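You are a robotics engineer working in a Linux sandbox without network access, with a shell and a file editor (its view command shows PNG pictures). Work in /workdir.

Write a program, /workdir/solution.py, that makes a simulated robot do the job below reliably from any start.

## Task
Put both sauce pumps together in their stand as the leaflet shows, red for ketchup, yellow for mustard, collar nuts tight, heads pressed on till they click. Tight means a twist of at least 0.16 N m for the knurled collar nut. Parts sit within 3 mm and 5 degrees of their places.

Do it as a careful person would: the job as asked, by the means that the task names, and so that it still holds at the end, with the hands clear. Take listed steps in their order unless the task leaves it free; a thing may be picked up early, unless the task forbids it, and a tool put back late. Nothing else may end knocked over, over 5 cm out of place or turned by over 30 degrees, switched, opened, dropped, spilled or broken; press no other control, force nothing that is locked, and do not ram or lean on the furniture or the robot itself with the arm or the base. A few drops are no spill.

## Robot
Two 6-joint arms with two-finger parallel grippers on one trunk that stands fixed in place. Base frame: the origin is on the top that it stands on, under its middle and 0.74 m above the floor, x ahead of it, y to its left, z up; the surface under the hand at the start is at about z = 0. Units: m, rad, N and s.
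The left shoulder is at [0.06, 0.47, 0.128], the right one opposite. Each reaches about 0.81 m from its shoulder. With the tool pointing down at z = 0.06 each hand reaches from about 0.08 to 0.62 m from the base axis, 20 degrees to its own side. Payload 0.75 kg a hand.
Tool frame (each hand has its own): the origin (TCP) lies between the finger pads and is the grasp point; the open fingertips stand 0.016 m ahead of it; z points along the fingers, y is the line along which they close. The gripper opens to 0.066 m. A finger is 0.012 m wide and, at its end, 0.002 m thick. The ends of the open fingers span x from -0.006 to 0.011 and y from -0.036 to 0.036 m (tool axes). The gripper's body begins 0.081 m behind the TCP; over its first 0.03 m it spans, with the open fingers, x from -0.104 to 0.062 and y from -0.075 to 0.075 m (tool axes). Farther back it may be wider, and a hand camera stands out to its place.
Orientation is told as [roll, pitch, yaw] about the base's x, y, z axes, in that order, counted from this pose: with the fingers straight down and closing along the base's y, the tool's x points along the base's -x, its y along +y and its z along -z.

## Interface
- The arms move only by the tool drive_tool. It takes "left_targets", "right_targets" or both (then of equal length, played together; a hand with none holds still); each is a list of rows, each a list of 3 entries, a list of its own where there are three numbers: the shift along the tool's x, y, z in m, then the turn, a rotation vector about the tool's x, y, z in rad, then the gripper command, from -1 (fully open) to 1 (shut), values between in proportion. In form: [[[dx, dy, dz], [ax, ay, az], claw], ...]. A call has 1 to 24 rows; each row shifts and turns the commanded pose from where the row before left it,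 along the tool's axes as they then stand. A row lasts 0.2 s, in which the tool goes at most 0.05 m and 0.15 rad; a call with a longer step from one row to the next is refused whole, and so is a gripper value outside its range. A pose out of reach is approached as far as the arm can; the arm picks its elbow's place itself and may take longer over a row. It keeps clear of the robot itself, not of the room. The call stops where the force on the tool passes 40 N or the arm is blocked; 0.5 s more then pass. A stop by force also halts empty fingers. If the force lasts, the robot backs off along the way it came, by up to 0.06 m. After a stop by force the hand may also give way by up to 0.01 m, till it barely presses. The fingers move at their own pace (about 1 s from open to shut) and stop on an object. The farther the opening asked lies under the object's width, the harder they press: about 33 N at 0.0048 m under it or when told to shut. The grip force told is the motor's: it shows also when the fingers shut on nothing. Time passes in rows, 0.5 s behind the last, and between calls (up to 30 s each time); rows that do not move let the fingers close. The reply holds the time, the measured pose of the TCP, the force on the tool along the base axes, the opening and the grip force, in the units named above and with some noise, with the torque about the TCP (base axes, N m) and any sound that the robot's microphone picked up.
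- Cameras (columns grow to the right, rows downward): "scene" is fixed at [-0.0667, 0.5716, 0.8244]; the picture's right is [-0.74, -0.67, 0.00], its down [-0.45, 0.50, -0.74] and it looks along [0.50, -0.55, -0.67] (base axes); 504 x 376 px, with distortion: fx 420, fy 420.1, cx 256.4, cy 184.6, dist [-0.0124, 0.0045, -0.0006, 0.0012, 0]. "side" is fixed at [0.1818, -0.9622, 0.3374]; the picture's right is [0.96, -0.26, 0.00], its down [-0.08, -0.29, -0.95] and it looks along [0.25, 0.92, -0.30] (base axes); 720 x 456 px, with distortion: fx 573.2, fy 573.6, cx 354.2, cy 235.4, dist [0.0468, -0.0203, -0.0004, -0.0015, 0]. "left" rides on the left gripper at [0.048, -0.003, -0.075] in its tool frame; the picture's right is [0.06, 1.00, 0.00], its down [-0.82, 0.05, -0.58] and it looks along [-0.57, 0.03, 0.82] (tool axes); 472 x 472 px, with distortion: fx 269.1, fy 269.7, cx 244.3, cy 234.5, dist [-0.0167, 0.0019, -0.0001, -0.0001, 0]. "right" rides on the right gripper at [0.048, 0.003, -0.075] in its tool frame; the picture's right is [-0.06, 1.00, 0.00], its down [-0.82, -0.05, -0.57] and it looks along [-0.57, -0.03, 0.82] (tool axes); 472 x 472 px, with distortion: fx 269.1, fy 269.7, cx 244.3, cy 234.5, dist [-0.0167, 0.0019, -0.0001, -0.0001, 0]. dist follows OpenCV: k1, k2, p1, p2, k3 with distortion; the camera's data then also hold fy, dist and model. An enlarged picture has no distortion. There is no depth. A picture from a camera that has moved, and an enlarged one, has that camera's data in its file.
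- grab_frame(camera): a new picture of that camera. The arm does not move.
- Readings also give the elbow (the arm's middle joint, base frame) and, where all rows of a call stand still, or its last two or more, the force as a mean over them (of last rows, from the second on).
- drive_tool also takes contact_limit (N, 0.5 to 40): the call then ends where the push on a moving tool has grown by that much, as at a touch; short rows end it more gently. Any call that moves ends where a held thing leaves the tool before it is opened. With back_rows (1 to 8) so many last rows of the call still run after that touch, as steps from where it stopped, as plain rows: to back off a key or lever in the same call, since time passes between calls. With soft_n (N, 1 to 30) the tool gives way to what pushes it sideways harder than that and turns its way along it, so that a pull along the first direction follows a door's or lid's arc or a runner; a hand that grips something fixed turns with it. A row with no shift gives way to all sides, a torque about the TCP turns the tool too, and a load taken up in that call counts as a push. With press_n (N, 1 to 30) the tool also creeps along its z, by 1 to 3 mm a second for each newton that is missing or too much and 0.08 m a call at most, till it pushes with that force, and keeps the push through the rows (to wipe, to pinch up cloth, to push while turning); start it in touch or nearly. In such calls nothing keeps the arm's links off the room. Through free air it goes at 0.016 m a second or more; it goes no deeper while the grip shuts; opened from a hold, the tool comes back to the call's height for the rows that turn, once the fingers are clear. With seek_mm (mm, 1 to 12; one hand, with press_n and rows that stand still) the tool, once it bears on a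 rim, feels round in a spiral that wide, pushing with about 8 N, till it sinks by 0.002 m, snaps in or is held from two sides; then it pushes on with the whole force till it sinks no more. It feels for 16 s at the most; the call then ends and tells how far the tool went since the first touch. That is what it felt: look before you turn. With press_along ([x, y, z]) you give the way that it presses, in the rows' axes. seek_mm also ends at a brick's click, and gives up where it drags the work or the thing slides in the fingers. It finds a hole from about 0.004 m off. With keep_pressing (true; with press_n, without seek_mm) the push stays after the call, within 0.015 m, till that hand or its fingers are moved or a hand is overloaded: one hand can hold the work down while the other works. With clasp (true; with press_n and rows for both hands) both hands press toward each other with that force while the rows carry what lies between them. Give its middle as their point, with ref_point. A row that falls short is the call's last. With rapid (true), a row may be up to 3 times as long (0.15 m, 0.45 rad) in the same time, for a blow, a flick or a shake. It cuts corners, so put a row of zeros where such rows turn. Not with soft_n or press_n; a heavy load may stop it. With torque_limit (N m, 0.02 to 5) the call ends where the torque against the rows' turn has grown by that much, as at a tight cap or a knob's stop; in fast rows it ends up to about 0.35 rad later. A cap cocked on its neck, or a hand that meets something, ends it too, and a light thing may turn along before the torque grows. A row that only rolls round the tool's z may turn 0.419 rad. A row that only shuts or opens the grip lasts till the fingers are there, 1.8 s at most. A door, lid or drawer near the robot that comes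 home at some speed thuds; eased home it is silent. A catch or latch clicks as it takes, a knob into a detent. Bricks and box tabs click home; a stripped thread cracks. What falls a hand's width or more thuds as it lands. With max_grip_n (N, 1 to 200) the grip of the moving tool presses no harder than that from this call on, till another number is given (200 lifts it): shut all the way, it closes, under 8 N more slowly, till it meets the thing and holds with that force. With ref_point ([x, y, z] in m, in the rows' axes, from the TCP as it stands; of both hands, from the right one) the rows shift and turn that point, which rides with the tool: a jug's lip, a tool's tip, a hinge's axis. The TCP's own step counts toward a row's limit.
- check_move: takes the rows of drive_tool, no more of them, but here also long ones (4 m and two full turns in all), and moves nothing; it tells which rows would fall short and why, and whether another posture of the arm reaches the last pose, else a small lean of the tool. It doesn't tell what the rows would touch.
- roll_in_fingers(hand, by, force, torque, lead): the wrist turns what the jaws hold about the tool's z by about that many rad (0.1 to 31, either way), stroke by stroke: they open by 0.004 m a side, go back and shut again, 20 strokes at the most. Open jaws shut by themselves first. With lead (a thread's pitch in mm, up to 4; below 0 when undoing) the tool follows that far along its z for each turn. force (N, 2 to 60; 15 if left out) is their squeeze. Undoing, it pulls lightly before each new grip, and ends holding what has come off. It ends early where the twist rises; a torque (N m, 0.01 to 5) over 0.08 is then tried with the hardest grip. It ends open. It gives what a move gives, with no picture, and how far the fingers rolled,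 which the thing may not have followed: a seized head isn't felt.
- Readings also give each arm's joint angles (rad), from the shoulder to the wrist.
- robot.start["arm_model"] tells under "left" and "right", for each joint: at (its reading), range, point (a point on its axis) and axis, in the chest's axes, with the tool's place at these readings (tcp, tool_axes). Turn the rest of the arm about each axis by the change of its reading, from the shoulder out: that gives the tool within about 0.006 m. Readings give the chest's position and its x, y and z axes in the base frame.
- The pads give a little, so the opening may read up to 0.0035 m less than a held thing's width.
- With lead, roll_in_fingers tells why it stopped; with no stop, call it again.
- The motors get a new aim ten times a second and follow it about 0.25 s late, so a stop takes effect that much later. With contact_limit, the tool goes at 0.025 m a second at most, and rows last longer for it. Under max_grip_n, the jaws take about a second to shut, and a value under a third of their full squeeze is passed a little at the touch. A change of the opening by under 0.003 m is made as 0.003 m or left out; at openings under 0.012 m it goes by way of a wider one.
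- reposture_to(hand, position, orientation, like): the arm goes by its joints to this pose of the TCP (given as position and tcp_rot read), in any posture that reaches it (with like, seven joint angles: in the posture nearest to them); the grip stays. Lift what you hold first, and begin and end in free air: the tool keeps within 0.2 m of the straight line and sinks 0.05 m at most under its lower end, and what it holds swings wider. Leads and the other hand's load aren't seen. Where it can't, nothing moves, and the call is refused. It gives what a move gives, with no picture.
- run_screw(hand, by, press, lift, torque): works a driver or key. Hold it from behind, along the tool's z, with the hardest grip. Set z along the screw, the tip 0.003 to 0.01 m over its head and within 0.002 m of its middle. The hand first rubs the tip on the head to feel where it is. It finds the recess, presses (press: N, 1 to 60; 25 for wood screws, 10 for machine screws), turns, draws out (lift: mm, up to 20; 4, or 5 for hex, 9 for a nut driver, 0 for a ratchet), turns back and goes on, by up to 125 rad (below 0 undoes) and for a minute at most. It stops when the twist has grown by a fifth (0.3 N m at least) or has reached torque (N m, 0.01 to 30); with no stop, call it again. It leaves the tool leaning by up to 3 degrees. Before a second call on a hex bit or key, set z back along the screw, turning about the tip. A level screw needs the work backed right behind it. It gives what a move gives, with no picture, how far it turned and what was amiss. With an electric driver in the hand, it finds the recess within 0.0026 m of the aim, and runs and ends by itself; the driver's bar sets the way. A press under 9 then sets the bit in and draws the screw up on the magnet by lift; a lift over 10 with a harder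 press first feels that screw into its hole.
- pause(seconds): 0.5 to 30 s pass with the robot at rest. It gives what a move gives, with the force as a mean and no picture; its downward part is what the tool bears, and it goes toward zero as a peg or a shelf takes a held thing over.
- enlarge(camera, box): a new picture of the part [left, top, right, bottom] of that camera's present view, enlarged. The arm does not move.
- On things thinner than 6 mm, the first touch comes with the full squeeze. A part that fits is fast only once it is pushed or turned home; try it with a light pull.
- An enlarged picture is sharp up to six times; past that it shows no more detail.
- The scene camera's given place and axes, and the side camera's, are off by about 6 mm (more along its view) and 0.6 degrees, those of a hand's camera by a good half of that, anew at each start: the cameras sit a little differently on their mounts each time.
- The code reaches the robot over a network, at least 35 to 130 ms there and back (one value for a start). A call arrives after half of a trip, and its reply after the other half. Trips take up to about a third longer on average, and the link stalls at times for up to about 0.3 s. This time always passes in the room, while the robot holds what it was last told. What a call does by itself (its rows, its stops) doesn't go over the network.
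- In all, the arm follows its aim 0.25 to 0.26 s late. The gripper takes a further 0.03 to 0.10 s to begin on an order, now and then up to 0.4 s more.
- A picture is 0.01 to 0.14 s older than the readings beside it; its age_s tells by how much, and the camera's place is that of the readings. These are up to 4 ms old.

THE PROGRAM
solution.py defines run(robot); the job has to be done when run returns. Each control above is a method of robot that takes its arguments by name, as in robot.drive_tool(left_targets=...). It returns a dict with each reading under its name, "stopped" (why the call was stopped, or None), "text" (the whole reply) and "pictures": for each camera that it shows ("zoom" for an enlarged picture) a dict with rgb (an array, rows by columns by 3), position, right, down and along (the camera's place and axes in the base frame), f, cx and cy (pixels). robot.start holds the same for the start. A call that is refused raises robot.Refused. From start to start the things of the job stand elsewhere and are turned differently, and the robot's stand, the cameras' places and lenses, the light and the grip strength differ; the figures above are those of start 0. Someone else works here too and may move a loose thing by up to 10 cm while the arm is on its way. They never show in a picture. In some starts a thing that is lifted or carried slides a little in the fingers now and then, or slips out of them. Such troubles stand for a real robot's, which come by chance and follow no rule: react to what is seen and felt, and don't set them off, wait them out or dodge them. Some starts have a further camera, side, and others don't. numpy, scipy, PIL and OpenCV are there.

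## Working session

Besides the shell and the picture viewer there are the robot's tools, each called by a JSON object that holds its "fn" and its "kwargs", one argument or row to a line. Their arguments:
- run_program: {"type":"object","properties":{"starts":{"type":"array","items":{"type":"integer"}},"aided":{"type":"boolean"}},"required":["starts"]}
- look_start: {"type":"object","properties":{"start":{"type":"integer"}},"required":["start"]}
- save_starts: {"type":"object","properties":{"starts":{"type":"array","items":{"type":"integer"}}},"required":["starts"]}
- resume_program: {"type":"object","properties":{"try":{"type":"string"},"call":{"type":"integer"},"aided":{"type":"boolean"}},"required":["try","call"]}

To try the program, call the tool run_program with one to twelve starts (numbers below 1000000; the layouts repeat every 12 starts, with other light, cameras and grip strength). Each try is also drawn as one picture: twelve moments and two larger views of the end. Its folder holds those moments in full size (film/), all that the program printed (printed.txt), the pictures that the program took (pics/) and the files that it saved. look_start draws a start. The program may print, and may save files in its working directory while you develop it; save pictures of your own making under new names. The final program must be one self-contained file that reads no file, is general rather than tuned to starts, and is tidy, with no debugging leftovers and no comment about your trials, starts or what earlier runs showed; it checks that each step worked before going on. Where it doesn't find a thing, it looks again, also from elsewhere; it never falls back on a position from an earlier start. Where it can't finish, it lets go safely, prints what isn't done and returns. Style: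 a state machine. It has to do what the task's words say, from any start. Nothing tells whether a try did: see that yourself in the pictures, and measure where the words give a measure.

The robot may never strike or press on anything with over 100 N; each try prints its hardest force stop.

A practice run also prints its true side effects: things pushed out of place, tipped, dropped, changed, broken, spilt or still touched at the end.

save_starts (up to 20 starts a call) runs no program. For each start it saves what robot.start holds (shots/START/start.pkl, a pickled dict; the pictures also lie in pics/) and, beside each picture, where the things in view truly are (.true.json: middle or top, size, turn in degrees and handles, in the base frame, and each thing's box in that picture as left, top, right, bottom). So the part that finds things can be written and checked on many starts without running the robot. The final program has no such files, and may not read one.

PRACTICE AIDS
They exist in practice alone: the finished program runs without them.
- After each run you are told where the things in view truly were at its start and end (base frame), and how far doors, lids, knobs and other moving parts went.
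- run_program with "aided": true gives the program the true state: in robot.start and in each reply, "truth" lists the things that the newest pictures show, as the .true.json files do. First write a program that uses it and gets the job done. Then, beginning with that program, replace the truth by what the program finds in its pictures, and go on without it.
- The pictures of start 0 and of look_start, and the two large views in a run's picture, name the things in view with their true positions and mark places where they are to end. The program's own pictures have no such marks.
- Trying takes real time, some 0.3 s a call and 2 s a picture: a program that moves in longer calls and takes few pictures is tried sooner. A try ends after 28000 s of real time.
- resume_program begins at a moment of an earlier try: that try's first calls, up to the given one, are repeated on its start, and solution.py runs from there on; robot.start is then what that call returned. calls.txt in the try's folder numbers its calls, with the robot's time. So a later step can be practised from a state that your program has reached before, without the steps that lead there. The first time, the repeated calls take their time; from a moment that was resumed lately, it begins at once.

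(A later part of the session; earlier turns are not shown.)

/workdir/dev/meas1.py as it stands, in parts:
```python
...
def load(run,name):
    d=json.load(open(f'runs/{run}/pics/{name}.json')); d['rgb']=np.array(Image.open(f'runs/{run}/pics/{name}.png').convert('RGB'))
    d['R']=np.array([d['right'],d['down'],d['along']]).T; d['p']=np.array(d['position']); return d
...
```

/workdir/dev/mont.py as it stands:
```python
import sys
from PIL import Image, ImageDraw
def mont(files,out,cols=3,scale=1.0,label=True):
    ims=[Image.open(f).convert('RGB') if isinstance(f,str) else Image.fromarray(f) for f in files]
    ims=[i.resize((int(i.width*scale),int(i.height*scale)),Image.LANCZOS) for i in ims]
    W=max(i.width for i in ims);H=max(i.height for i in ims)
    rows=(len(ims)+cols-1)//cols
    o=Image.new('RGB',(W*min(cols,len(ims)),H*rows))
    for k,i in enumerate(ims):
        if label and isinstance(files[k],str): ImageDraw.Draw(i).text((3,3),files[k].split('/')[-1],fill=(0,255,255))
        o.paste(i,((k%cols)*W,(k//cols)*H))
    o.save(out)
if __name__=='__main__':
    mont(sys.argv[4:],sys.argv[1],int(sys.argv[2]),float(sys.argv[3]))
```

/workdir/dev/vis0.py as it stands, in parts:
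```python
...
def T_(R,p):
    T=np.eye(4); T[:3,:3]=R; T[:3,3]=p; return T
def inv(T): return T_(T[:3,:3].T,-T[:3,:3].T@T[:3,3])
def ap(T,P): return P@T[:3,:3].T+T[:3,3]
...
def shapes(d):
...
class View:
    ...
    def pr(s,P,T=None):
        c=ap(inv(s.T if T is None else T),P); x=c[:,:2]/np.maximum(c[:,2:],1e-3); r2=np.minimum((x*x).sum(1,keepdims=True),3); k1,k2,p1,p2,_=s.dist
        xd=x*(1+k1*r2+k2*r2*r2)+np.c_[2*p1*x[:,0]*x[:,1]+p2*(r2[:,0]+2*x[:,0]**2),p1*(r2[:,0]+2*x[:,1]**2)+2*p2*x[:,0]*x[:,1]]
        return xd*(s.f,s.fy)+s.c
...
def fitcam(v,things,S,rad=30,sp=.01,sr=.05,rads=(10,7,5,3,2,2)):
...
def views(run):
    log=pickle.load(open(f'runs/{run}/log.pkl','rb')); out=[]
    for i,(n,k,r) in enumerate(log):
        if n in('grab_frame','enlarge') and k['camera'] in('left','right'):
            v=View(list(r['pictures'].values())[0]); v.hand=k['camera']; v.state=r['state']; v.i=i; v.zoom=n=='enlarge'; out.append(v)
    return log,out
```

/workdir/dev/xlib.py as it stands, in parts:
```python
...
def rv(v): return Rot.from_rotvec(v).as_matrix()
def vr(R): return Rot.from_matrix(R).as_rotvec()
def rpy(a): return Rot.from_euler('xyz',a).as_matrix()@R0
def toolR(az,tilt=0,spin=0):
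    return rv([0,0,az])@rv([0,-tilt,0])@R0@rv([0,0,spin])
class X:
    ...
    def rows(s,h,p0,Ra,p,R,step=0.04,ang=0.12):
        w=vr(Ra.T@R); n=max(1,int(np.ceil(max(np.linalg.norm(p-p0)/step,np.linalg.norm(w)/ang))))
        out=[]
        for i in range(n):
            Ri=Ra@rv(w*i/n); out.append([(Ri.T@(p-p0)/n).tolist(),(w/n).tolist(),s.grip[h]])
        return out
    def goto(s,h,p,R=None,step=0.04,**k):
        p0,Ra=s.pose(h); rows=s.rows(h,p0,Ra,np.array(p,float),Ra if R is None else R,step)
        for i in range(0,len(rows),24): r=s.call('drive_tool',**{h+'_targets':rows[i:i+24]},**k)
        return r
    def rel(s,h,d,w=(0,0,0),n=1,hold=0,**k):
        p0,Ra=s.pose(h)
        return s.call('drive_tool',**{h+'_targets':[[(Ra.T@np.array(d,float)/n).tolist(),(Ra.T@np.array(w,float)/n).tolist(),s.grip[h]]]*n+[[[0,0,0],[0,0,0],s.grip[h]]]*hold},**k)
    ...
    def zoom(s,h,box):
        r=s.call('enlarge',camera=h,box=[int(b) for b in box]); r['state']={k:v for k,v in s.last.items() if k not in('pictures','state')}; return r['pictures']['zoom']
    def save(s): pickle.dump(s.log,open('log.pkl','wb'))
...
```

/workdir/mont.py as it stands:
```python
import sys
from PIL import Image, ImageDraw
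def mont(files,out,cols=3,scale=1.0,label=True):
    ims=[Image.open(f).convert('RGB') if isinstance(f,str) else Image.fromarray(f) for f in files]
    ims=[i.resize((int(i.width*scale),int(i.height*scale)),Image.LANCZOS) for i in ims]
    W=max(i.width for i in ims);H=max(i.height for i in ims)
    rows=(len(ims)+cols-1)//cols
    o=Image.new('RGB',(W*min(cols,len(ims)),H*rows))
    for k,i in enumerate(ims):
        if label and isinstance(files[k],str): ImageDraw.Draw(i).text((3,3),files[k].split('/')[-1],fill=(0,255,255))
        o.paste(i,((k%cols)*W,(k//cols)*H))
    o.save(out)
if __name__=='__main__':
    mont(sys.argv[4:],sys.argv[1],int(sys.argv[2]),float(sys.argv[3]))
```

View /workdir/v/a.png

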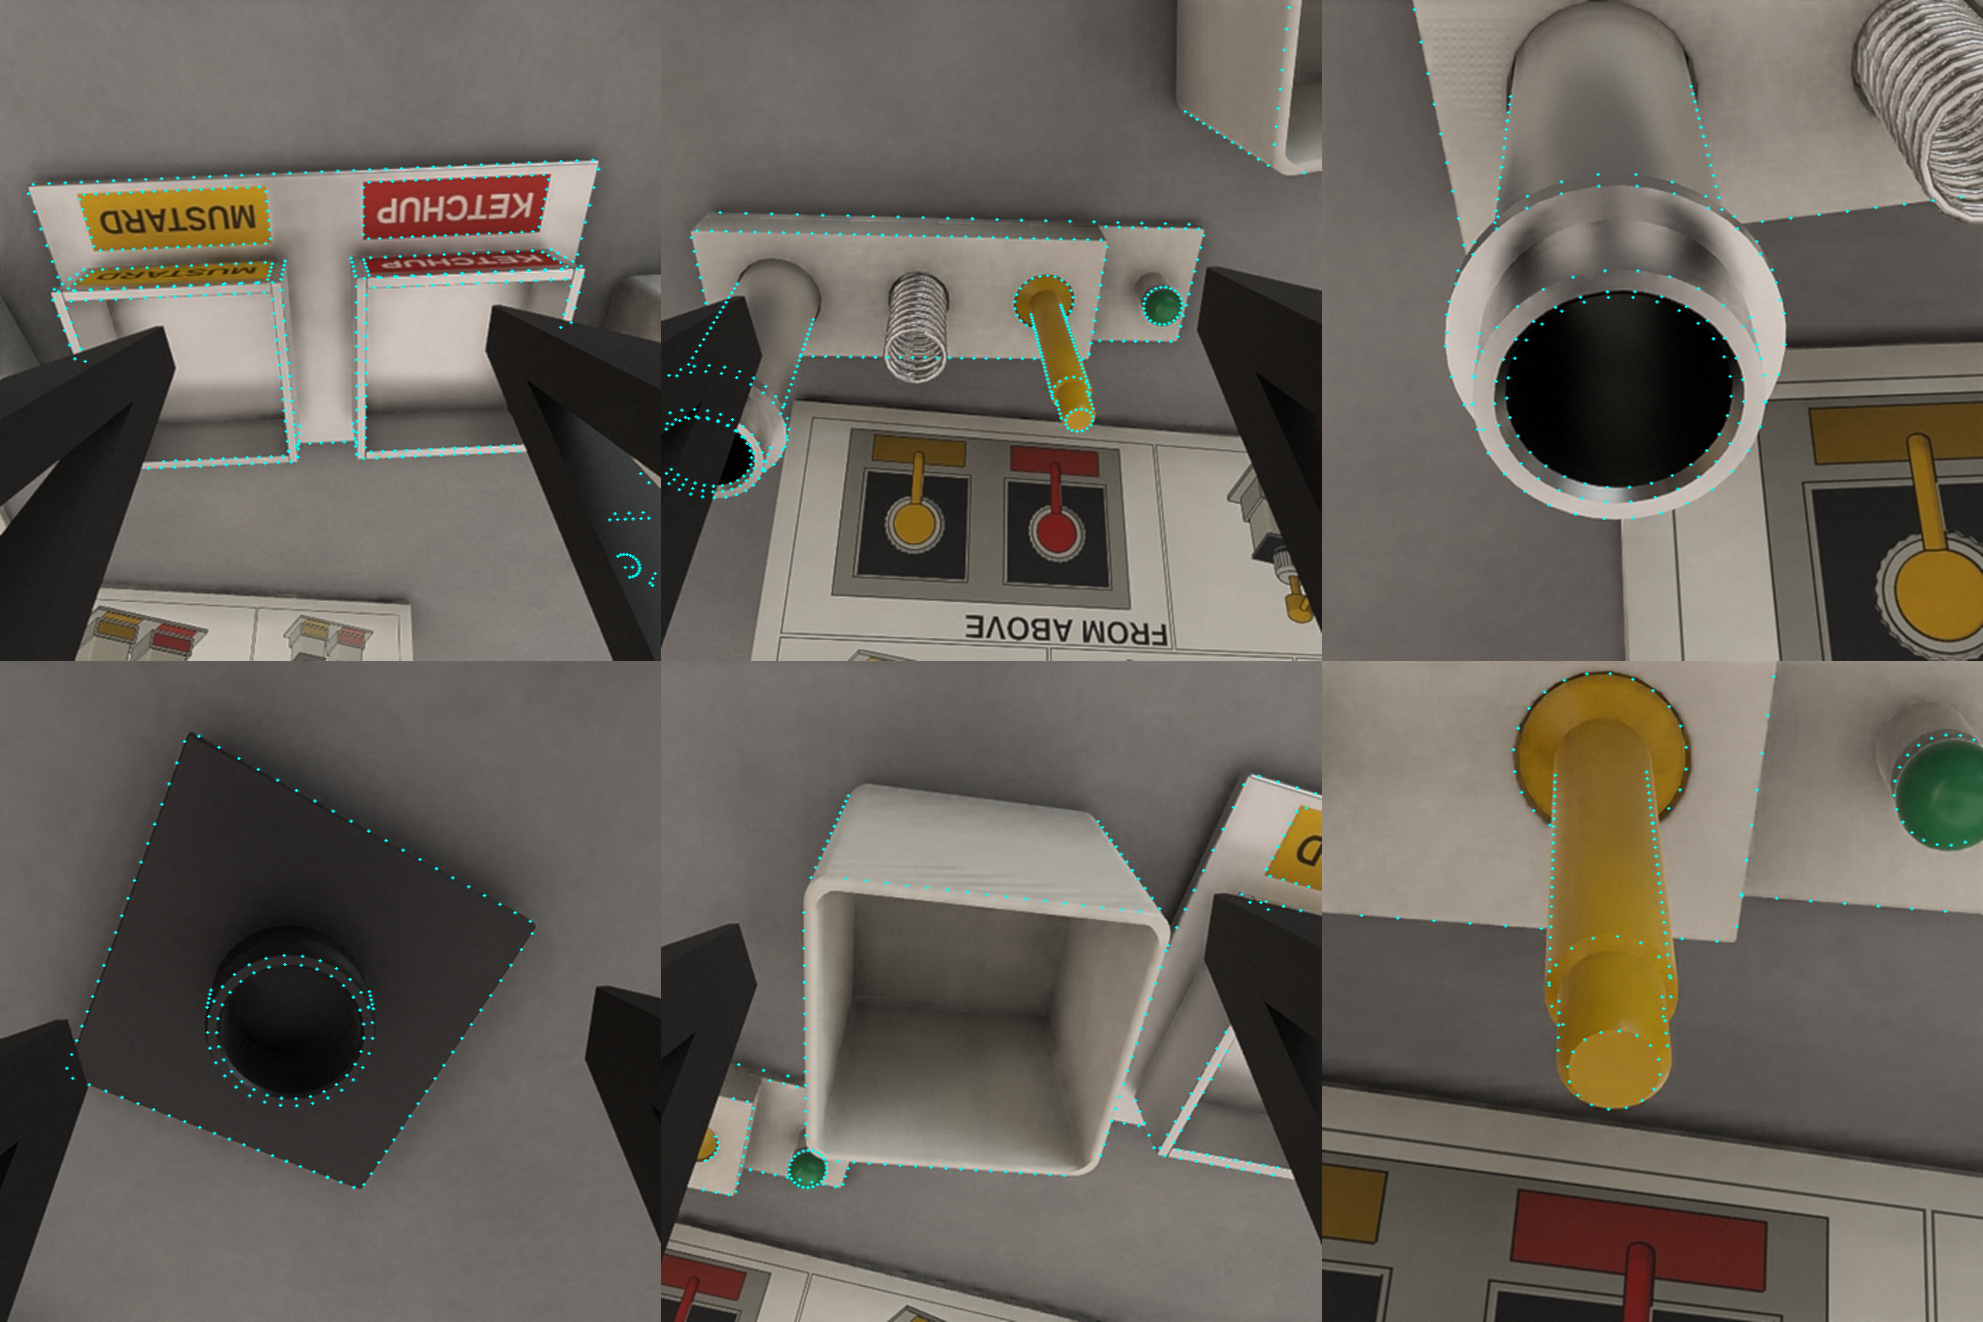

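```bash
cd /workdir; cat > dev/meas4.py <<'EOF'
from vis0 import *
Ts,D,th=pickle.load(open('dev/T2.pkl','rb')); S=shapes(D)
log,V=views('004_start0'); log2,V2=views('005_start0'); V+=V2[:-2]
st=log[0][2]; data={'left':[],'right':[]}
for j,(v,T) in enumerate(zip(V,Ts)):
    if v.zoom: continue
    v.T=T; r=fitcam(v,th,S,0,.02,.1,(2,2))
    if j==36: continue
    data[v.hand].append((j,np.array(v.state[v.hand+'_joint angles']),v.T0,v.T,v.cov,np.array(v.state[v.hand+'_force']),r))
pickle.dump((data,st['arm_model']),open('dev/K.pkl','wb'))
EOF
python3 dev/meas4.py; cat > dev/meas5.py <<'EOF'
from vis0 import *
data,AM=pickle.load(open('dev/K.pkl','rb'))
def chain(h,q):
    m=AM[h]; G=T_(np.eye(3),[0,0,.128]); A=[];C=[]
    for i in (0,1,3,4,5,6):
        a=np.array(m['axis'][i]); c=np.array(m['point'][i]); A.append(G[:3,:3]@a); C.append(ap(G,c))
        Q=rv(a*(q[i]-m['at'][i])); G=G@T_(Q,c-Q@c)
    return np.array(A),np.array(C),G@T_(np.array(m['tool_axes']).T,m['tcp'])
def design(h,q,T0,mode):
    A,C,tool=chain(h,q); p=T0[:3,3]; J=np.r_[np.cross(A,p-C).T,A.T]
    R=tool[:3,:3]; M=np.zeros((6,6)); M[:3,:3]=R; M[3:,3:]=R
    hand=tool[:3,3]-.11*R[:,2]
    ms=[(.8,(C[1]+C[2])/2,1),(.7,(C[2]+C[4])/2,2),(.9,hand,5)]
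    tau=np.array([sum(A[i]@np.cross(c-C[i],[0,0,-9.81*m]) for m,c,k in ms if k>=i) for i in range(6)])
    cols=[J,M]; pr=[np.full(6,.05),np.r_[[.003]*3,[.006]*3]]
    if mode>=1: cols.append(J[:,1:5]*tau[1:5]); pr.append(np.full(4,.03))
    if mode>=2: cols.append(J[:,1:5]*np.tanh(tau[1:5]/.03)); pr.append(np.full(4,.01))
    if mode>=3: B=np.zeros((6,6)); B[:3,:3]=np.eye(3); B[:,3:]=np.r_[np.cross(np.eye(3),p-C[1]).T,np.eye(3)]; cols.append(B); pr.append(np.r_[[.003]*3,[.01]*3])
    return np.concatenate(cols,1),np.concatenate(pr),tau
for h in data:
  for mode in (0,1,2,3):
    Hs=0;gs=0;rows=[]
    for j,q,T0,T,cov,F,r in data[h]:
        e=np.r_[T[:3,3]-T0[:3,3],vr(T[:3,:3]@T0[:3,:3].T)]; X,pr,tau=design(h,q,T0,mode)
        W=np.linalg.inv(cov*16+np.diag([.0005**2]*3+[.002**2]*3)); Hs=Hs+X.T@W@X; gs=gs+X.T@W@e; rows.append((j,X,e,tau,q,np.sqrt(np.diag(cov))*4))
    x=np.linalg.solve(Hs+np.diag(pr**-2.),gs); res=np.array([e-X@x for j,X,e,tau,q,sd in rows])
    u=np.r_[[1000]*3,[57.3]*3]
    np.set_printoptions(precision=2)
    print(h,mode,'rms',res.std(0)*u,'\n  off',x[:6]*57.3,'mount',x[6:12]*u,'rest',x[12:]*57.3)
    if mode==2:
        np.set_printoptions(precision=1)
        for (j,X,e,tau,q,sd),r in zip(rows,res): print('  ',j,e*u,r*u,'sd',(sd*u)[[0,3]],tau[1:5])
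EOF
python3 dev/meas5.py
```

```text
left 0 rms [0.77 0.75 1.   0.13 0.12 0.03] 
  off [ 1.83  1.41 -1.79 -6.93  2.3   0.16] mount [-1.22 -2.58 -4.86 -0.07  0.03  0.03] rest []
left 1 rms [0.78 0.75 0.97 0.12 0.12 0.03] 
  off [ 1.83  1.65 -2.74 -6.93  2.36  0.16] mount [-1.15 -2.54 -4.62 -0.07  0.03  0.03] rest [-0.03  0.23 -0.25 -0.16]
left 2 rms [0.76 0.75 0.97 0.12 0.13 0.03] 
  off [ 1.83  1.56 -2.68 -6.93  2.36  0.15] mount [-1.21 -2.6  -4.62 -0.07  0.03  0.03] rest [-0.03  0.26 -0.04 -0.13  0.06 -0.11 -0.13 -0.03]
   18 [ 2.  -3.   5.4  5.1 -5.1 -0.4] [-0.7  0.2 -0.8 -0.1 -0.1  0. ] sd [1.4 0.1] [ 5.2  3.6  0.  -0. ]
   19 [ 0.5 -3.7  4.6  5.  -5.2 -1.3] [ 0.4 -0.3  0.5  0.   0.1  0. ] sd [0.7 0.1] [ 7.1  3.7  0.  -0. ]
   20 [-1.9 -1.3  2.2  4.9 -5.2 -2.1] [-0.3  0.4  0.4 -0.   0.   0. ] sd [0.8 0.1] [7.3 4.  0.  0.4]
   21 [-7.5 -4.  -0.9  5.  -5.2 -2.7] [-0.6 -0.8  0.3  0.1 -0.1  0. ] sd [1.  0.2] [7.6 4.3 0.  0.6]
   22 [-11.8  -3.5  -5.7   4.5  -5.2  -3.4] [-0.5  1.4 -2.7 -0.3 -0.2  0. ] sd [1.2 0.2] [ 8.2  4.3 -0.   0.7]
   23 [-6.2 -3.6  0.3  5.1 -5.2 -2.9] [-0.7 -1.2  0.6  0.2 -0.1  0.1] sd [0.6 0.1] [ 8.1  4.1 -0.   0.5]
   24 [-1.8 -2.   2.   5.  -5.2 -2.1] [-0.4 -0.3  0.2  0.  -0.1  0. ] sd [0.9 0.1] [7.3 4.  0.  0.4]
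   25 [ 2.2 -1.3  3.7  3.7 -6.  -1.7] [ 1.8  1.1 -0.2 -0.1  0.2 -0.1] sd [0.7 0.1] [6.8 3.8 0.  0.2]
   26 [-0.  -3.4  4.4  5.  -5.2 -1. ] [ 0.2 -0.3  0.5  0.   0.1  0. ] sd [0.6 0.1] [ 7.1  3.7 -0.   0. ]
   27 [ 1.8 -3.2  5.2  5.2 -5.  -0.5] [-0.8 -0.  -0.8  0.  -0.1  0. ] sd [1.4 0.1] [ 5.2  3.6 -0.  -0. ]
left 3 rms [0.46 0.72 0.87 0.12 0.1  0.03] 
  off [ 1.75  0.26 -1.06 -6.95  1.97  0.13] mount [-0.33 -2.11 -4.93 -0.08 -0.01  0.03] rest [ 0.    0.11 -0.03 -0.15  0.01 -0.04 -0.09 -0.02  0.07 -0.23  0.01  0.32  0.2  -0.07]
right 0 rms [1.33 0.77 1.27 0.16 0.18 0.09] 
  off [-1.22 -0.56  0.23  3.01  0.23 -2.57] mount [-1.47  0.51  7.34  0.04 -0.1  -0.05] rest []
right 1 rms [1.33 0.78 1.26 0.17 0.16 0.09] 
  off [-1.22 -0.63  0.28  3.01  0.32 -2.56] mount [-1.52  0.48  8.01  0.04 -0.11 -0.05] rest [ 0.   -0.04 -0.13  0.41]
right 2 rms [1.33 0.78 1.26 0.17 0.17 0.09] 
  off [-1.22 -0.61  0.24  3.01  0.32 -2.56] mount [-1.52  0.49  8.03  0.04 -0.1  -0.05] rest [ 0.   -0.03 -0.01  0.53 -0.02  0.01 -0.06 -0.05]
   0 [ 0.8 -3.2 -4.4  2.   2.4  1.9] [ 1.6 -1.5  1.6  0.1  0.2  0.1] sd [1.2 0.1] [3.1 3.6 0.  0. ]
   1 [-0.6 -1.7 -3.6  1.9  2.1  1. ] [-0.6 -0.2  1.7 -0.1  0.  -0.1] sd [1.3 0.2] [4.3 3.7 0.  0. ]
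   2 [ 0.4 -1.9 -3.3  1.9  2.   0.8] [-0.7  0.3  1.3 -0.2 -0.1 -0. ] sd [0.9 0.1] [ 5.7  3.6 -0.  -0. ]
   3 [ 1.8 -2.8 -2.3  2.   2.2  0.8] [ 0.2  0.2  0.8 -0.1  0.2 -0.1] sd [1.3 0.3] [ 5.8  3.6  0.  -0. ]
   4 [-0.  -2.5 -5.1  2.2  2.1  0.8] [-0.5 -0.7  0.8  0.   0.  -0. ] sd [0.4 0.1] [ 5.8  3.6  0.  -0. ]
   5 [-3.1 -4.8 -6.3  2.7  1.6  0.9] [-2.3 -2.9  0.7  0.5 -0.5  0.1] sd [1.2 0.2] [ 5.8  3.6 -0.  -0. ]
   6 [ 2.6 -5.2 -1.2  2.2  2.4  1. ] [ 1.3 -1.1  0.9  0.2  0.3  0.1] sd [0.6 0.1] [ 5.8  3.6  0.  -0. ]
   7 [ 2.9 -1.1 -2.2  1.5  1.6  0.3] [-0.  -1.2  1.8  0.2  0.3 -0. ] sd [0.8 0.1] [ 4.6  3.8 -0.   0.3]
   8 [ 4.3 -0.4 -1.5  0.8  0.7 -0.8] [-1.6 -1.   1.   0.3  0.1 -0. ] sd [0.8 0.1] [ 3.7  3.9 -0.   0.6]
   9 [ 2.5 -0.9 -2.5  1.5  1.5  0.2] [-0.3 -1.2  1.5  0.1  0.2 -0. ] sd [0.8 0.1] [ 4.5  3.8 -0.   0.3]
   10 [-0.  -1.7 -3.6  1.9  1.9  0.8] [-1.2  0.5  0.9 -0.3 -0.1 -0.1] sd [0.8 0.1] [ 5.8  3.6 -0.  -0. ]
   11 [ 1.8 -3.3 -3.7  2.   2.2  1.2] [-1.2 -0.1 -0.  -0.  -0.  -0. ] sd [0.7 0.2] [ 7.3  3.7 -0.  -0. ]
   12 [ 2.8 -3.3 -2.2  1.7  2.2  2.1] [-0.5  1.1  1.5 -0.2  0.1 -0.1] sd [0.9 0.2] [ 7.4  3.6  0.  -0. ]
   13 [ 1.7 -3.3 -3.2  2.   2.1  1.1] [-1.2  0.1  0.5 -0.1 -0.1 -0.1] sd [0.7 0.2] [ 7.4  3.7  0.  -0. ]
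   14 [ 2.  -2.8 -1.7  1.   2.7  1.1] [-0.5  0.2  1.1 -0.2  0.1 -0.1] sd [1.  0.2] [5.6 3.7 0.  0. ]
   15 [ 0.8  0.9 -4.6  1.8  1.5  0.5] [ 0.6 -1.1  1.2  0.1  0.2  0. ] sd [0.8 0.1] [ 1.9  3.8 -0.   0.2]
   16 [-0.7 -2.  -7.1  2.9  1.1  1.2] [ 0.4 -1.  -0.2  0.1 -0.   0. ] sd [0.6 0.1] [ 5.2  3.7 -0.  -0. ]
   17 [ 0.9 -0.7 -6.1  2.9  1.   1.9] [ 2.9 -1.1  0.5  0.   0.2 -0. ] sd [1.8 0.3] [ 1.9  3.6 -0.   0. ]
   28 [ 1.7 -2.9 -6.4  3.1  0.3  1.1] [ 2.2 -0.9 -1.7  0.2  0.2  0.3] sd [1.  0.2] [5.4 3.6 0.  0. ]
   30 [ 4.3 -2.2 -6.   1.8  0.1 -0. ] [ 1.4 -0.9 -1.8  0.3  0.1  0.2] sd [0.8 0.2] [ 3.7  3.7 -0.   0.4]
   32 [ 1.3 -3.5 -4.8  2.8  0.3  1.5] [ 1.   1.  -1.2 -0.2  0.   0.2] sd [1.2 0.4] [ 7.5  3.7 -0.   0. ]
   34 [ 0.6 -3.2 -5.7  3.1  0.3  0.9] [ 0.8 -0.3 -1.5  0.2 -0.   0.2] sd [0.6 0.2] [ 6.3  3.5 -0.  -0. ]
   38 [ 1.6 -4.3 -6.3  3.1 -0.2  1.4] [ 2.5  0.  -2.7  0.1  0.2  0. ] sd [0.6 0.2] [ 7.4  3.7 -0.   0. ]
   40 [ 1.8 -3.1 -6.5  3.1 -0.   0.9] [ 2.7 -0.2 -2.2  0.1  0.3  0.1] sd [0.7 0.2] [ 6.2  3.6  0.  -0. ]
   42 [ 5.3 -3.4 -5.5  1.5  0.1 -0.3] [ 1.9 -0.5 -2.1  0.2  0.2  0.1] sd [0.8 0.2] [ 3.9  3.8 -0.   0.5]
   44 [ 1.1 -0.9 -6.5  2.7 -0.3  0.2] [ 1.5  0.  -1.4  0.1  0.1  0. ] sd [1.  0.3] [ 4.7  3.4 -0.   0. ]
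   46 [ 1.8  0.3 -6.5  2.6 -0.1 -0.2] [ 2.1 -0.  -0.8  0.   0.3  0. ] sd [0.6 0.3] [ 3.6  3.1 -0.  -0. ]
   48 [ 2.9  0.8 -7.3  2.6 -0.3  0.1] [ 2.9 -0.6 -1.   0.1  0.3  0. ] sd [0.6 0.4] [ 2.5  3.3 -0.   0. ]
   50 [-0.7 -0.4 -5.4  2.1  1.9  0.5] [ 0.7 -1.1  1.  -0.   0.1  0.1] sd [0.6 0.1] [2.4 3.5 0.  0. ]
   52 [-1.2  0.5 -6.   2.2  1.9  0.4] [ 1.1 -1.2  1.   0.1  0.1  0.2] sd [0.5 0.1] [ 1.2  3.4 -0.  -0. ]
   54 [ 0.9 -3.2 -5.3  3.   1.   1. ] [ 0.7 -0.8 -0.8  0.2  0.   0.1] sd [1.  0.2] [ 5.7  3.6 -0.   0. ]
   56 [-0.4 -2.  -5.9  2.8  0.9  0.4] [ 0.1 -1.1 -0.6  0.1 -0.1  0. ] sd [0.8 0.2] [ 4.3  3.5 -0.  -0. ]
   58 [ 2.  -2.8 -4.6  2.1  2.3  1.7] [-0.2  0.1  0.9 -0.1  0.1 -0. ] sd [0.8 0.2] [7.3 3.7 0.  0. ]
   60 [ 2.3 -3.  -1.7  1.9  2.3  0.6] [ 0.2  0.3  0.9 -0.1  0.2 -0.1] sd [1.2 0.4] [ 6.3  3.6 -0.  -0. ]
   62 [ 0.5 -1.8 -3.3  2.   1.9  0.7] [-0.8  0.5  1.2 -0.2 -0.1 -0. ] sd [0.7 0.1] [ 6.   3.6 -0.  -0. ]
   64 [ 0.  -2.3 -5.3  2.3  1.9  0.8] [-0.3 -0.5  0.9 -0.   0.1  0. ] sd [0.5 0.1] [ 6.1  3.6 -0.   0. ]
right 3 rms [0.58 0.56 0.54 0.12 0.15 0.09] 
  off [-0.84 -0.26  0.13  2.89  0.12 -2.24] mount [-1.86  1.63  5.94  0.24  0.01 -0.05] rest [ 0.    0.01  0.    0.13 -0.01  0.01  0.01 -0.03  0.06 -0.16 -0.03  0.41  0.11 -0.03]
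```

```bash
cd /workdir
cat > dev/a2.py <<'EOF'
from vis0 import *
def chain(AM,q):
    m=AM; G=T_(np.eye(3),[0,0,.128]); A=[];C=[]
    for i,qi in zip((0,1,3,4,5,6),q):
        a=np.array(m['axis'][i]); a/=np.linalg.norm(a); c=np.array(m['point'][i]); A.append(G[:3,:3]@a); C.append(ap(G,c))
        Q=rv(a*(qi-m['at'][i])); G=G@T_(Q,c-Q@c)
    return np.array(A),np.array(C),G@T_(np.array(m['tool_axes']).T,m['tcp'])
for run in sys.argv[1:]:
    log=pickle.load(open(f'runs/{run}/log.pkl','rb')); st=log[0][2]
    cmd={h:[np.array(st[h+'_position']),rpy(st[h+'_tcp_rot'])] for h in('left','right')}
    qp={h:np.delete(st[h+'_joint angles'],2) for h in cmd}
    for i,(n,k,r) in enumerate(log):
        if n=='drive_tool':
            for h in cmd:
                for d,w,g in k.get(h+'_targets',[]):
                    cmd[h][0]=cmd[h][0]+cmd[h][1]@np.array(d); cmd[h][1]=cmd[h][1]@rv(w); H=h
        if n=='pause':
            h=H; p=np.array(r[h+'_position']); R=rpy(r[h+'_tcp_rot']); q=np.delete(r[h+'_joint angles'],2)
            A,C,tool=chain(st['arm_model'][h],q); J=np.r_[np.cross(A,tool[:3,3]-C).T,A.T]
            dq=np.linalg.solve(J,np.r_[p-cmd[h][0],vr(R@cmd[h][1].T)])
            hand=tool[:3,3]-.11*tool[:3,2]; ms=[(.8,(C[1]+C[2])/2,1),(.7,(C[2]+C[4])/2,2),(.9,hand,5)]
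            tau=np.array([sum(A[i]@np.cross(c-C[i],[0,0,-9.81*m]) for m,c,k in ms if k>=i) for i in range(6)])
            tf=J.T@np.r_[r[h+'_mean force'],r[h+'_moment']]
            np.set_printoptions(formatter={'float':lambda x:'%6.1f'%x})
            print(h[0],'moved',(q-qp[h])*57.3,'lag',dq*1000,'grav',tau[1:3],'tq',tf*10); qp[h]=q
EOF
python3 dev/a2.py 004_start0 | tail -28
```

```text
r moved [  40.8   -1.5   -0.5   -0.2    0.7  -13.3] lag [   2.5   -7.9   11.4   -3.7    0.8    0.8] grav [   3.1    3.6] tq [  -0.1    4.1   17.8    0.5    6.8   -0.5]
r moved [  -4.1   11.2    3.3    0.2  -15.0   -0.2] lag [   7.0   -2.7   -4.5   -8.1    0.3    2.9] grav [   4.3    3.7] tq [   1.1   -7.8   -9.3   -0.1    0.7   -0.2]
r moved [  -2.6   15.2   -9.7    0.2   -3.8   -0.4] lag [   0.6   -1.3    5.1   -8.0    8.0   -2.8] grav [   5.7    3.6] tq [   0.6    6.3   24.2   -0.3   15.7   -0.2]
r moved [   0.2    0.2   -0.6   -0.1   -0.7   34.8] lag [  -1.2    2.6    5.9   -9.0    1.6   -0.5] grav [   5.8    3.6] tq [  -1.4    6.5   20.5   -0.2   10.2    0.0]
r moved [   0.3    0.0   -0.2    0.0    0.5  -68.4] lag [   3.4    6.8    2.5  -11.1    4.2    9.4] grav [   5.8    3.6] tq [  -1.7    2.7    5.9   -0.2    4.0   -0.1]
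r moved [  -0.2    0.0    0.0    0.3   -0.1  -46.7] lag [   2.5   10.7   -1.3   -6.6    7.3    2.7] grav [   5.8    3.6] tq [   0.3    4.5    5.7   -0.7    2.4    0.0]
r moved [   0.0    0.0    0.0   -0.3   -0.1  160.8] lag [   1.9   15.9   -7.0   -8.9    9.5    4.5] grav [   5.8    3.6] tq [  -0.3    1.4   -3.5    0.4   -2.6   -0.0]
r moved [   0.2  -13.5   20.1    0.1  -29.6  -79.9] lag [   5.1   19.4   -7.8  -12.9    7.8   14.2] grav [   4.6    3.8] tq [   1.0   -0.1  -22.4   -0.5  -12.8   -0.6]
r moved [  -0.3   -9.1   18.5    0.1  -32.3   -1.0] lag [   4.7   15.7   -7.4  -38.2   10.0   29.2] grav [   3.7    3.9] tq [   0.5    2.8  -17.7   -0.3   -7.6   -0.3]
r moved [  -0.1    7.8  -17.4    0.3   31.9    0.3] lag [   1.8   -1.7    9.6  -10.6   -1.6    3.9] grav [   4.5    3.8] tq [  -0.7    5.5   23.2   -0.3   11.0   -0.1]
r moved [   0.0   14.8  -21.4   -0.3   30.2    0.4] lag [  -1.7    0.1    7.8   -6.7   -1.6    2.1] grav [   5.8    3.6] tq [  -0.8    6.3   24.1   -0.2   12.4   -0.1]
r moved [   4.4   16.6  -24.8   -0.1    8.2    0.4] lag [   6.9    8.6   -3.3   -6.1    1.6    8.3] grav [   7.3    3.7] tq [  -1.5   10.7   29.9    0.5   18.8    0.1]
r moved [  -0.6    2.0  -19.3   -0.1   17.2   -0.5] lag [   6.0   14.1  -22.2   -7.4   12.8    7.7] grav [   7.4    3.6] tq [  -0.8   14.9   31.2    0.1   22.4   -0.0]
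r moved [  -0.1   -1.2   19.9    0.0  -17.6    0.0] lag [   1.6   33.3  -18.0   -7.2    8.4    7.1] grav [   7.4    3.7] tq [   0.1   -5.0  -31.3    0.7  -23.0   -0.0]
r moved [  18.1  -20.2   20.3   -0.5   -1.4   45.9] lag [   2.0   31.2  -11.2   -8.9   -0.0    0.9] grav [   5.6    3.7] tq [  -0.6    0.2  -23.2    0.2  -18.9   -0.2]
r moved [ -28.0  -37.1   48.0    1.1  -28.2  -46.0] lag [  13.7   10.3    0.0  -14.6   -5.9   21.6] grav [   1.9    3.8] tq [   0.8   -2.4  -19.6    0.1   -9.0   -0.2]
r moved [ -15.5   33.9  -44.0   -0.2   27.8  -57.8] lag [  -1.3   -0.9    5.2   -0.0   -1.5    1.5] grav [   5.2    3.7] tq [   0.6    5.4   23.0    0.1   11.6    0.2]
r moved [  -5.4  -32.2   18.1   -0.4   13.7   58.1] lag [   8.6    9.4   -7.5   -0.4   -4.1    6.4] grav [   1.9    3.6] tq [   0.6   -0.4  -17.4    0.0  -11.7   -0.2]
l moved [  59.7    7.3  -11.4   -0.6    4.0    0.6] lag [  10.1    6.3   -3.4  -11.9    7.4   15.8] grav [   5.2    3.6] tq [  -1.0    2.7   13.4    0.3    8.7    0.3]
l moved [   2.2   19.5  -12.7    0.6   -7.5   -1.1] lag [   0.2   -1.4   13.0  -13.5   -1.0    4.6] grav [   7.1    3.7] tq [  -0.5    6.2   22.6   -0.3   17.3    0.1]
l moved [   0.1   -1.3    8.7    0.1  -34.7    0.1] lag [   3.0   32.3   -4.9  -16.4    5.2    2.3] grav [   7.3    4.0] tq [  -2.4   -1.3  -27.3   -1.2  -20.3   -0.2]
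l moved [  -0.5    0.3    4.8   -0.3  -30.4    0.8] lag [   8.1    5.1   -6.7  -26.4   14.1   15.2] grav [   7.6    4.3] tq [  -1.0  -11.0   -2.3    0.0    1.7    0.1]
l moved [  -0.3    7.7   -3.0    1.2  -14.6   -1.4] lag [   3.7    4.6    2.7  -24.0   11.9   13.0] grav [   8.2    4.3] tq [   3.7   -4.0   14.9   -0.3    9.0   -0.5]
l moved [  -0.1    0.1   -2.9   -0.8   24.7    0.7] lag [   3.1    2.4    9.5  -13.3   -0.6    2.1] grav [   8.1    4.1] tq [   1.5    3.7   22.3    0.1   13.9   -0.3]
l moved [   0.5   -8.9    2.2   -0.3   19.5    0.3] lag [   1.0   22.1   12.1  -14.9   -7.8    5.0] grav [   7.3    4.0] tq [   0.2    5.2  -17.4   -0.2  -16.3   -0.3]
l moved [  11.9   -2.9   -1.1   -0.3   20.8   -0.3] lag [   4.2   21.5   22.9  -16.0   -8.0    1.8] grav [   6.8    3.8] tq [   0.1   16.3    4.6    0.1   -5.3   -0.2]
l moved [ -11.6    4.8  -11.0    1.0   15.6    0.1] lag [   3.1    7.6   -3.7  -13.8    0.7    3.4] grav [   7.1    3.7] tq [  -0.2    8.2   24.7   -0.6   16.8   -0.2]
l moved [  -2.7  -18.7   14.8   -0.2    6.1    0.0] lag [   9.9   23.6   -8.9   -8.9   -0.8    6.1] grav [   5.2    3.6] tq [   0.8    0.3  -20.4    1.1  -16.8    0.2]
```

```bash
cd /workdir
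cat > dev/e3.py <<'EOF'
def proj(p,X):
    d=np.array(X)-p['position']; z=d@p['along']
    return p['cx']+p['f']*(d@p['right'])/z, p['cy']+p['f']*(d@p['down'])/z, z
def run(robot):
    x=X(robot)
    try:
        h='right'; P=robot.start['pictures']['side']
        for az in (-0.15,1.42):
            p=np.array([0.31,-0.33,0.14]); x.goto(h,p,toolR(az))
            for g in (-1,1):
                x.grip[h]=g; x.rel(h,[0,0,0],hold=6); u,v,d=proj(P,p+[0,0,.085])
                x.zoom('side',[u-190,max(0,v-120),u+190,v+120]); u,v,d=proj(P,p+[0,0,.02]); x.zoom('side',[u-70,v-44,u+70,v+44])
        x.goto(h,[0.25,-0.65,0.15],toolR(-0.7))
        for h in ('right','left'):
            for g in (-1,-0.4,0.15,0.6,1):
                x.grip[h]=g; x.rel(h,[0,0,0],hold=6); x.zoom(h,[0,0,472,472]); x.zoom(h,[120,100,370,350]); print(h,x.last[h+'_grip_width'])
    finally: x.save()
EOF
cat dev/xlib.py dev/e3.py > solution.py
```

```text
(no output)
```

{"fn": "run_program", "kwargs": {
  "starts": [0],
  "aided": true
}}

```text
start 0: the program ran to its end; ended at 44 s after 45 calls; force stops 0; side effects: none; picture: runs/006_start0/film.png
truly, at the start (base frame, m): pump stand middle [0.375, -0.144, 0.021], turned -85.0 degrees; sauce jar middle [0.378, 0.032, 0.04], turned -84.0 degrees; jar lid middle [0.213, 0.03, 0.014], turned -100.0 degrees; pump barrel middle [0.508, 0.196, 0.057], turned -85.0 degrees; valve ball middle [0.52, 0.056, 0.022], turned -85.0 degrees; pump spring middle [0.512, 0.146, 0.033], turned -85.0 degrees; red piston middle [0.516, 0.1, 0.049], turned -85.0 degrees; sauce jar middle [0.391, -0.323, 0.04], turned -77.0 degrees; jar lid middle [0.191, -0.341, 0.014], turned -76.0 degrees; pump barrel middle [0.502, -0.486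, 0.057], turned -89.0 degrees; valve ball middle [0.498, -0.346, 0.022], turned -89.0 degrees; pump spring middle [0.501, -0.436, 0.033], turned -89.0 degrees; yellow piston middle [0.5, -0.39, 0.049], turned -89.0 degrees; knurled collar nut middle [0.366, 0.139, 0.013], turned -64.0 degrees; red pump head middle [0.2, 0.165, 0.012], turned -80.0 degrees; knurled collar nut middle [0.365, -0.489, 0.013], turned -108.0 degrees
truly, at the end (base frame, m): pump stand middle [0.375, -0.144, 0.021], turned -85.0 degrees; sauce jar middle [0.378, 0.032, 0.04], turned -84.0 degrees; jar lid middle [0.213, 0.03, 0.014], turned -100.0 degrees; pump barrel middle [0.508, 0.196, 0.057], turned -85.0 degrees; valve ball middle [0.52, 0.056, 0.022], turned -85.0 degrees; pump spring middle [0.512, 0.146, 0.033], turned -85.0 degrees; red piston middle [0.516, 0.1, 0.049], turned -85.0 degrees; sauce jar middle [0.391, -0.323, 0.04], turned -77.0 degrees; jar lid middle [0.191, -0.341, 0.014], turned -76.0 degrees; pump barrel middle [0.502, -0.486, 0.057], turned -89.0 degrees; valve ball middle [0.498, -0.346, 0.022], turned -89.0 degrees; pump spring middle [0.501, -0.436, 0.033], turned -89.0 degrees; yellow piston middle [0.5, -0.39, 0.049], turned -89.0 degrees; knurled collar nut middle [0.366, 0.139, 0.013], turned -64.0 degrees; red pump head middle [0.2, 0.165, 0.012], turned -80.0 degrees; knurled collar nut middle [0.365, -0.489, 0.013], turned -108.0 degrees
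right 0.0655
right 0.0466
right 0.0275
right 0.0137
right 0.0
left 0.0659
left 0.046
left 0.0279
left 0.013
left 0.0
```

```bash
cd /workdir; python3 - <<'EOF'
import glob
from mont import mont
f=sorted(glob.glob('runs/006_start0/pics/*zoom.png')); print(len(f))
mont([f[i] for i in (0,1,4,5,6,7)],'v/a.png',2)
mont([f[i] for i in (18,22,26)],'v/b.png',3,1.4)
EOF
```

```text
28
```

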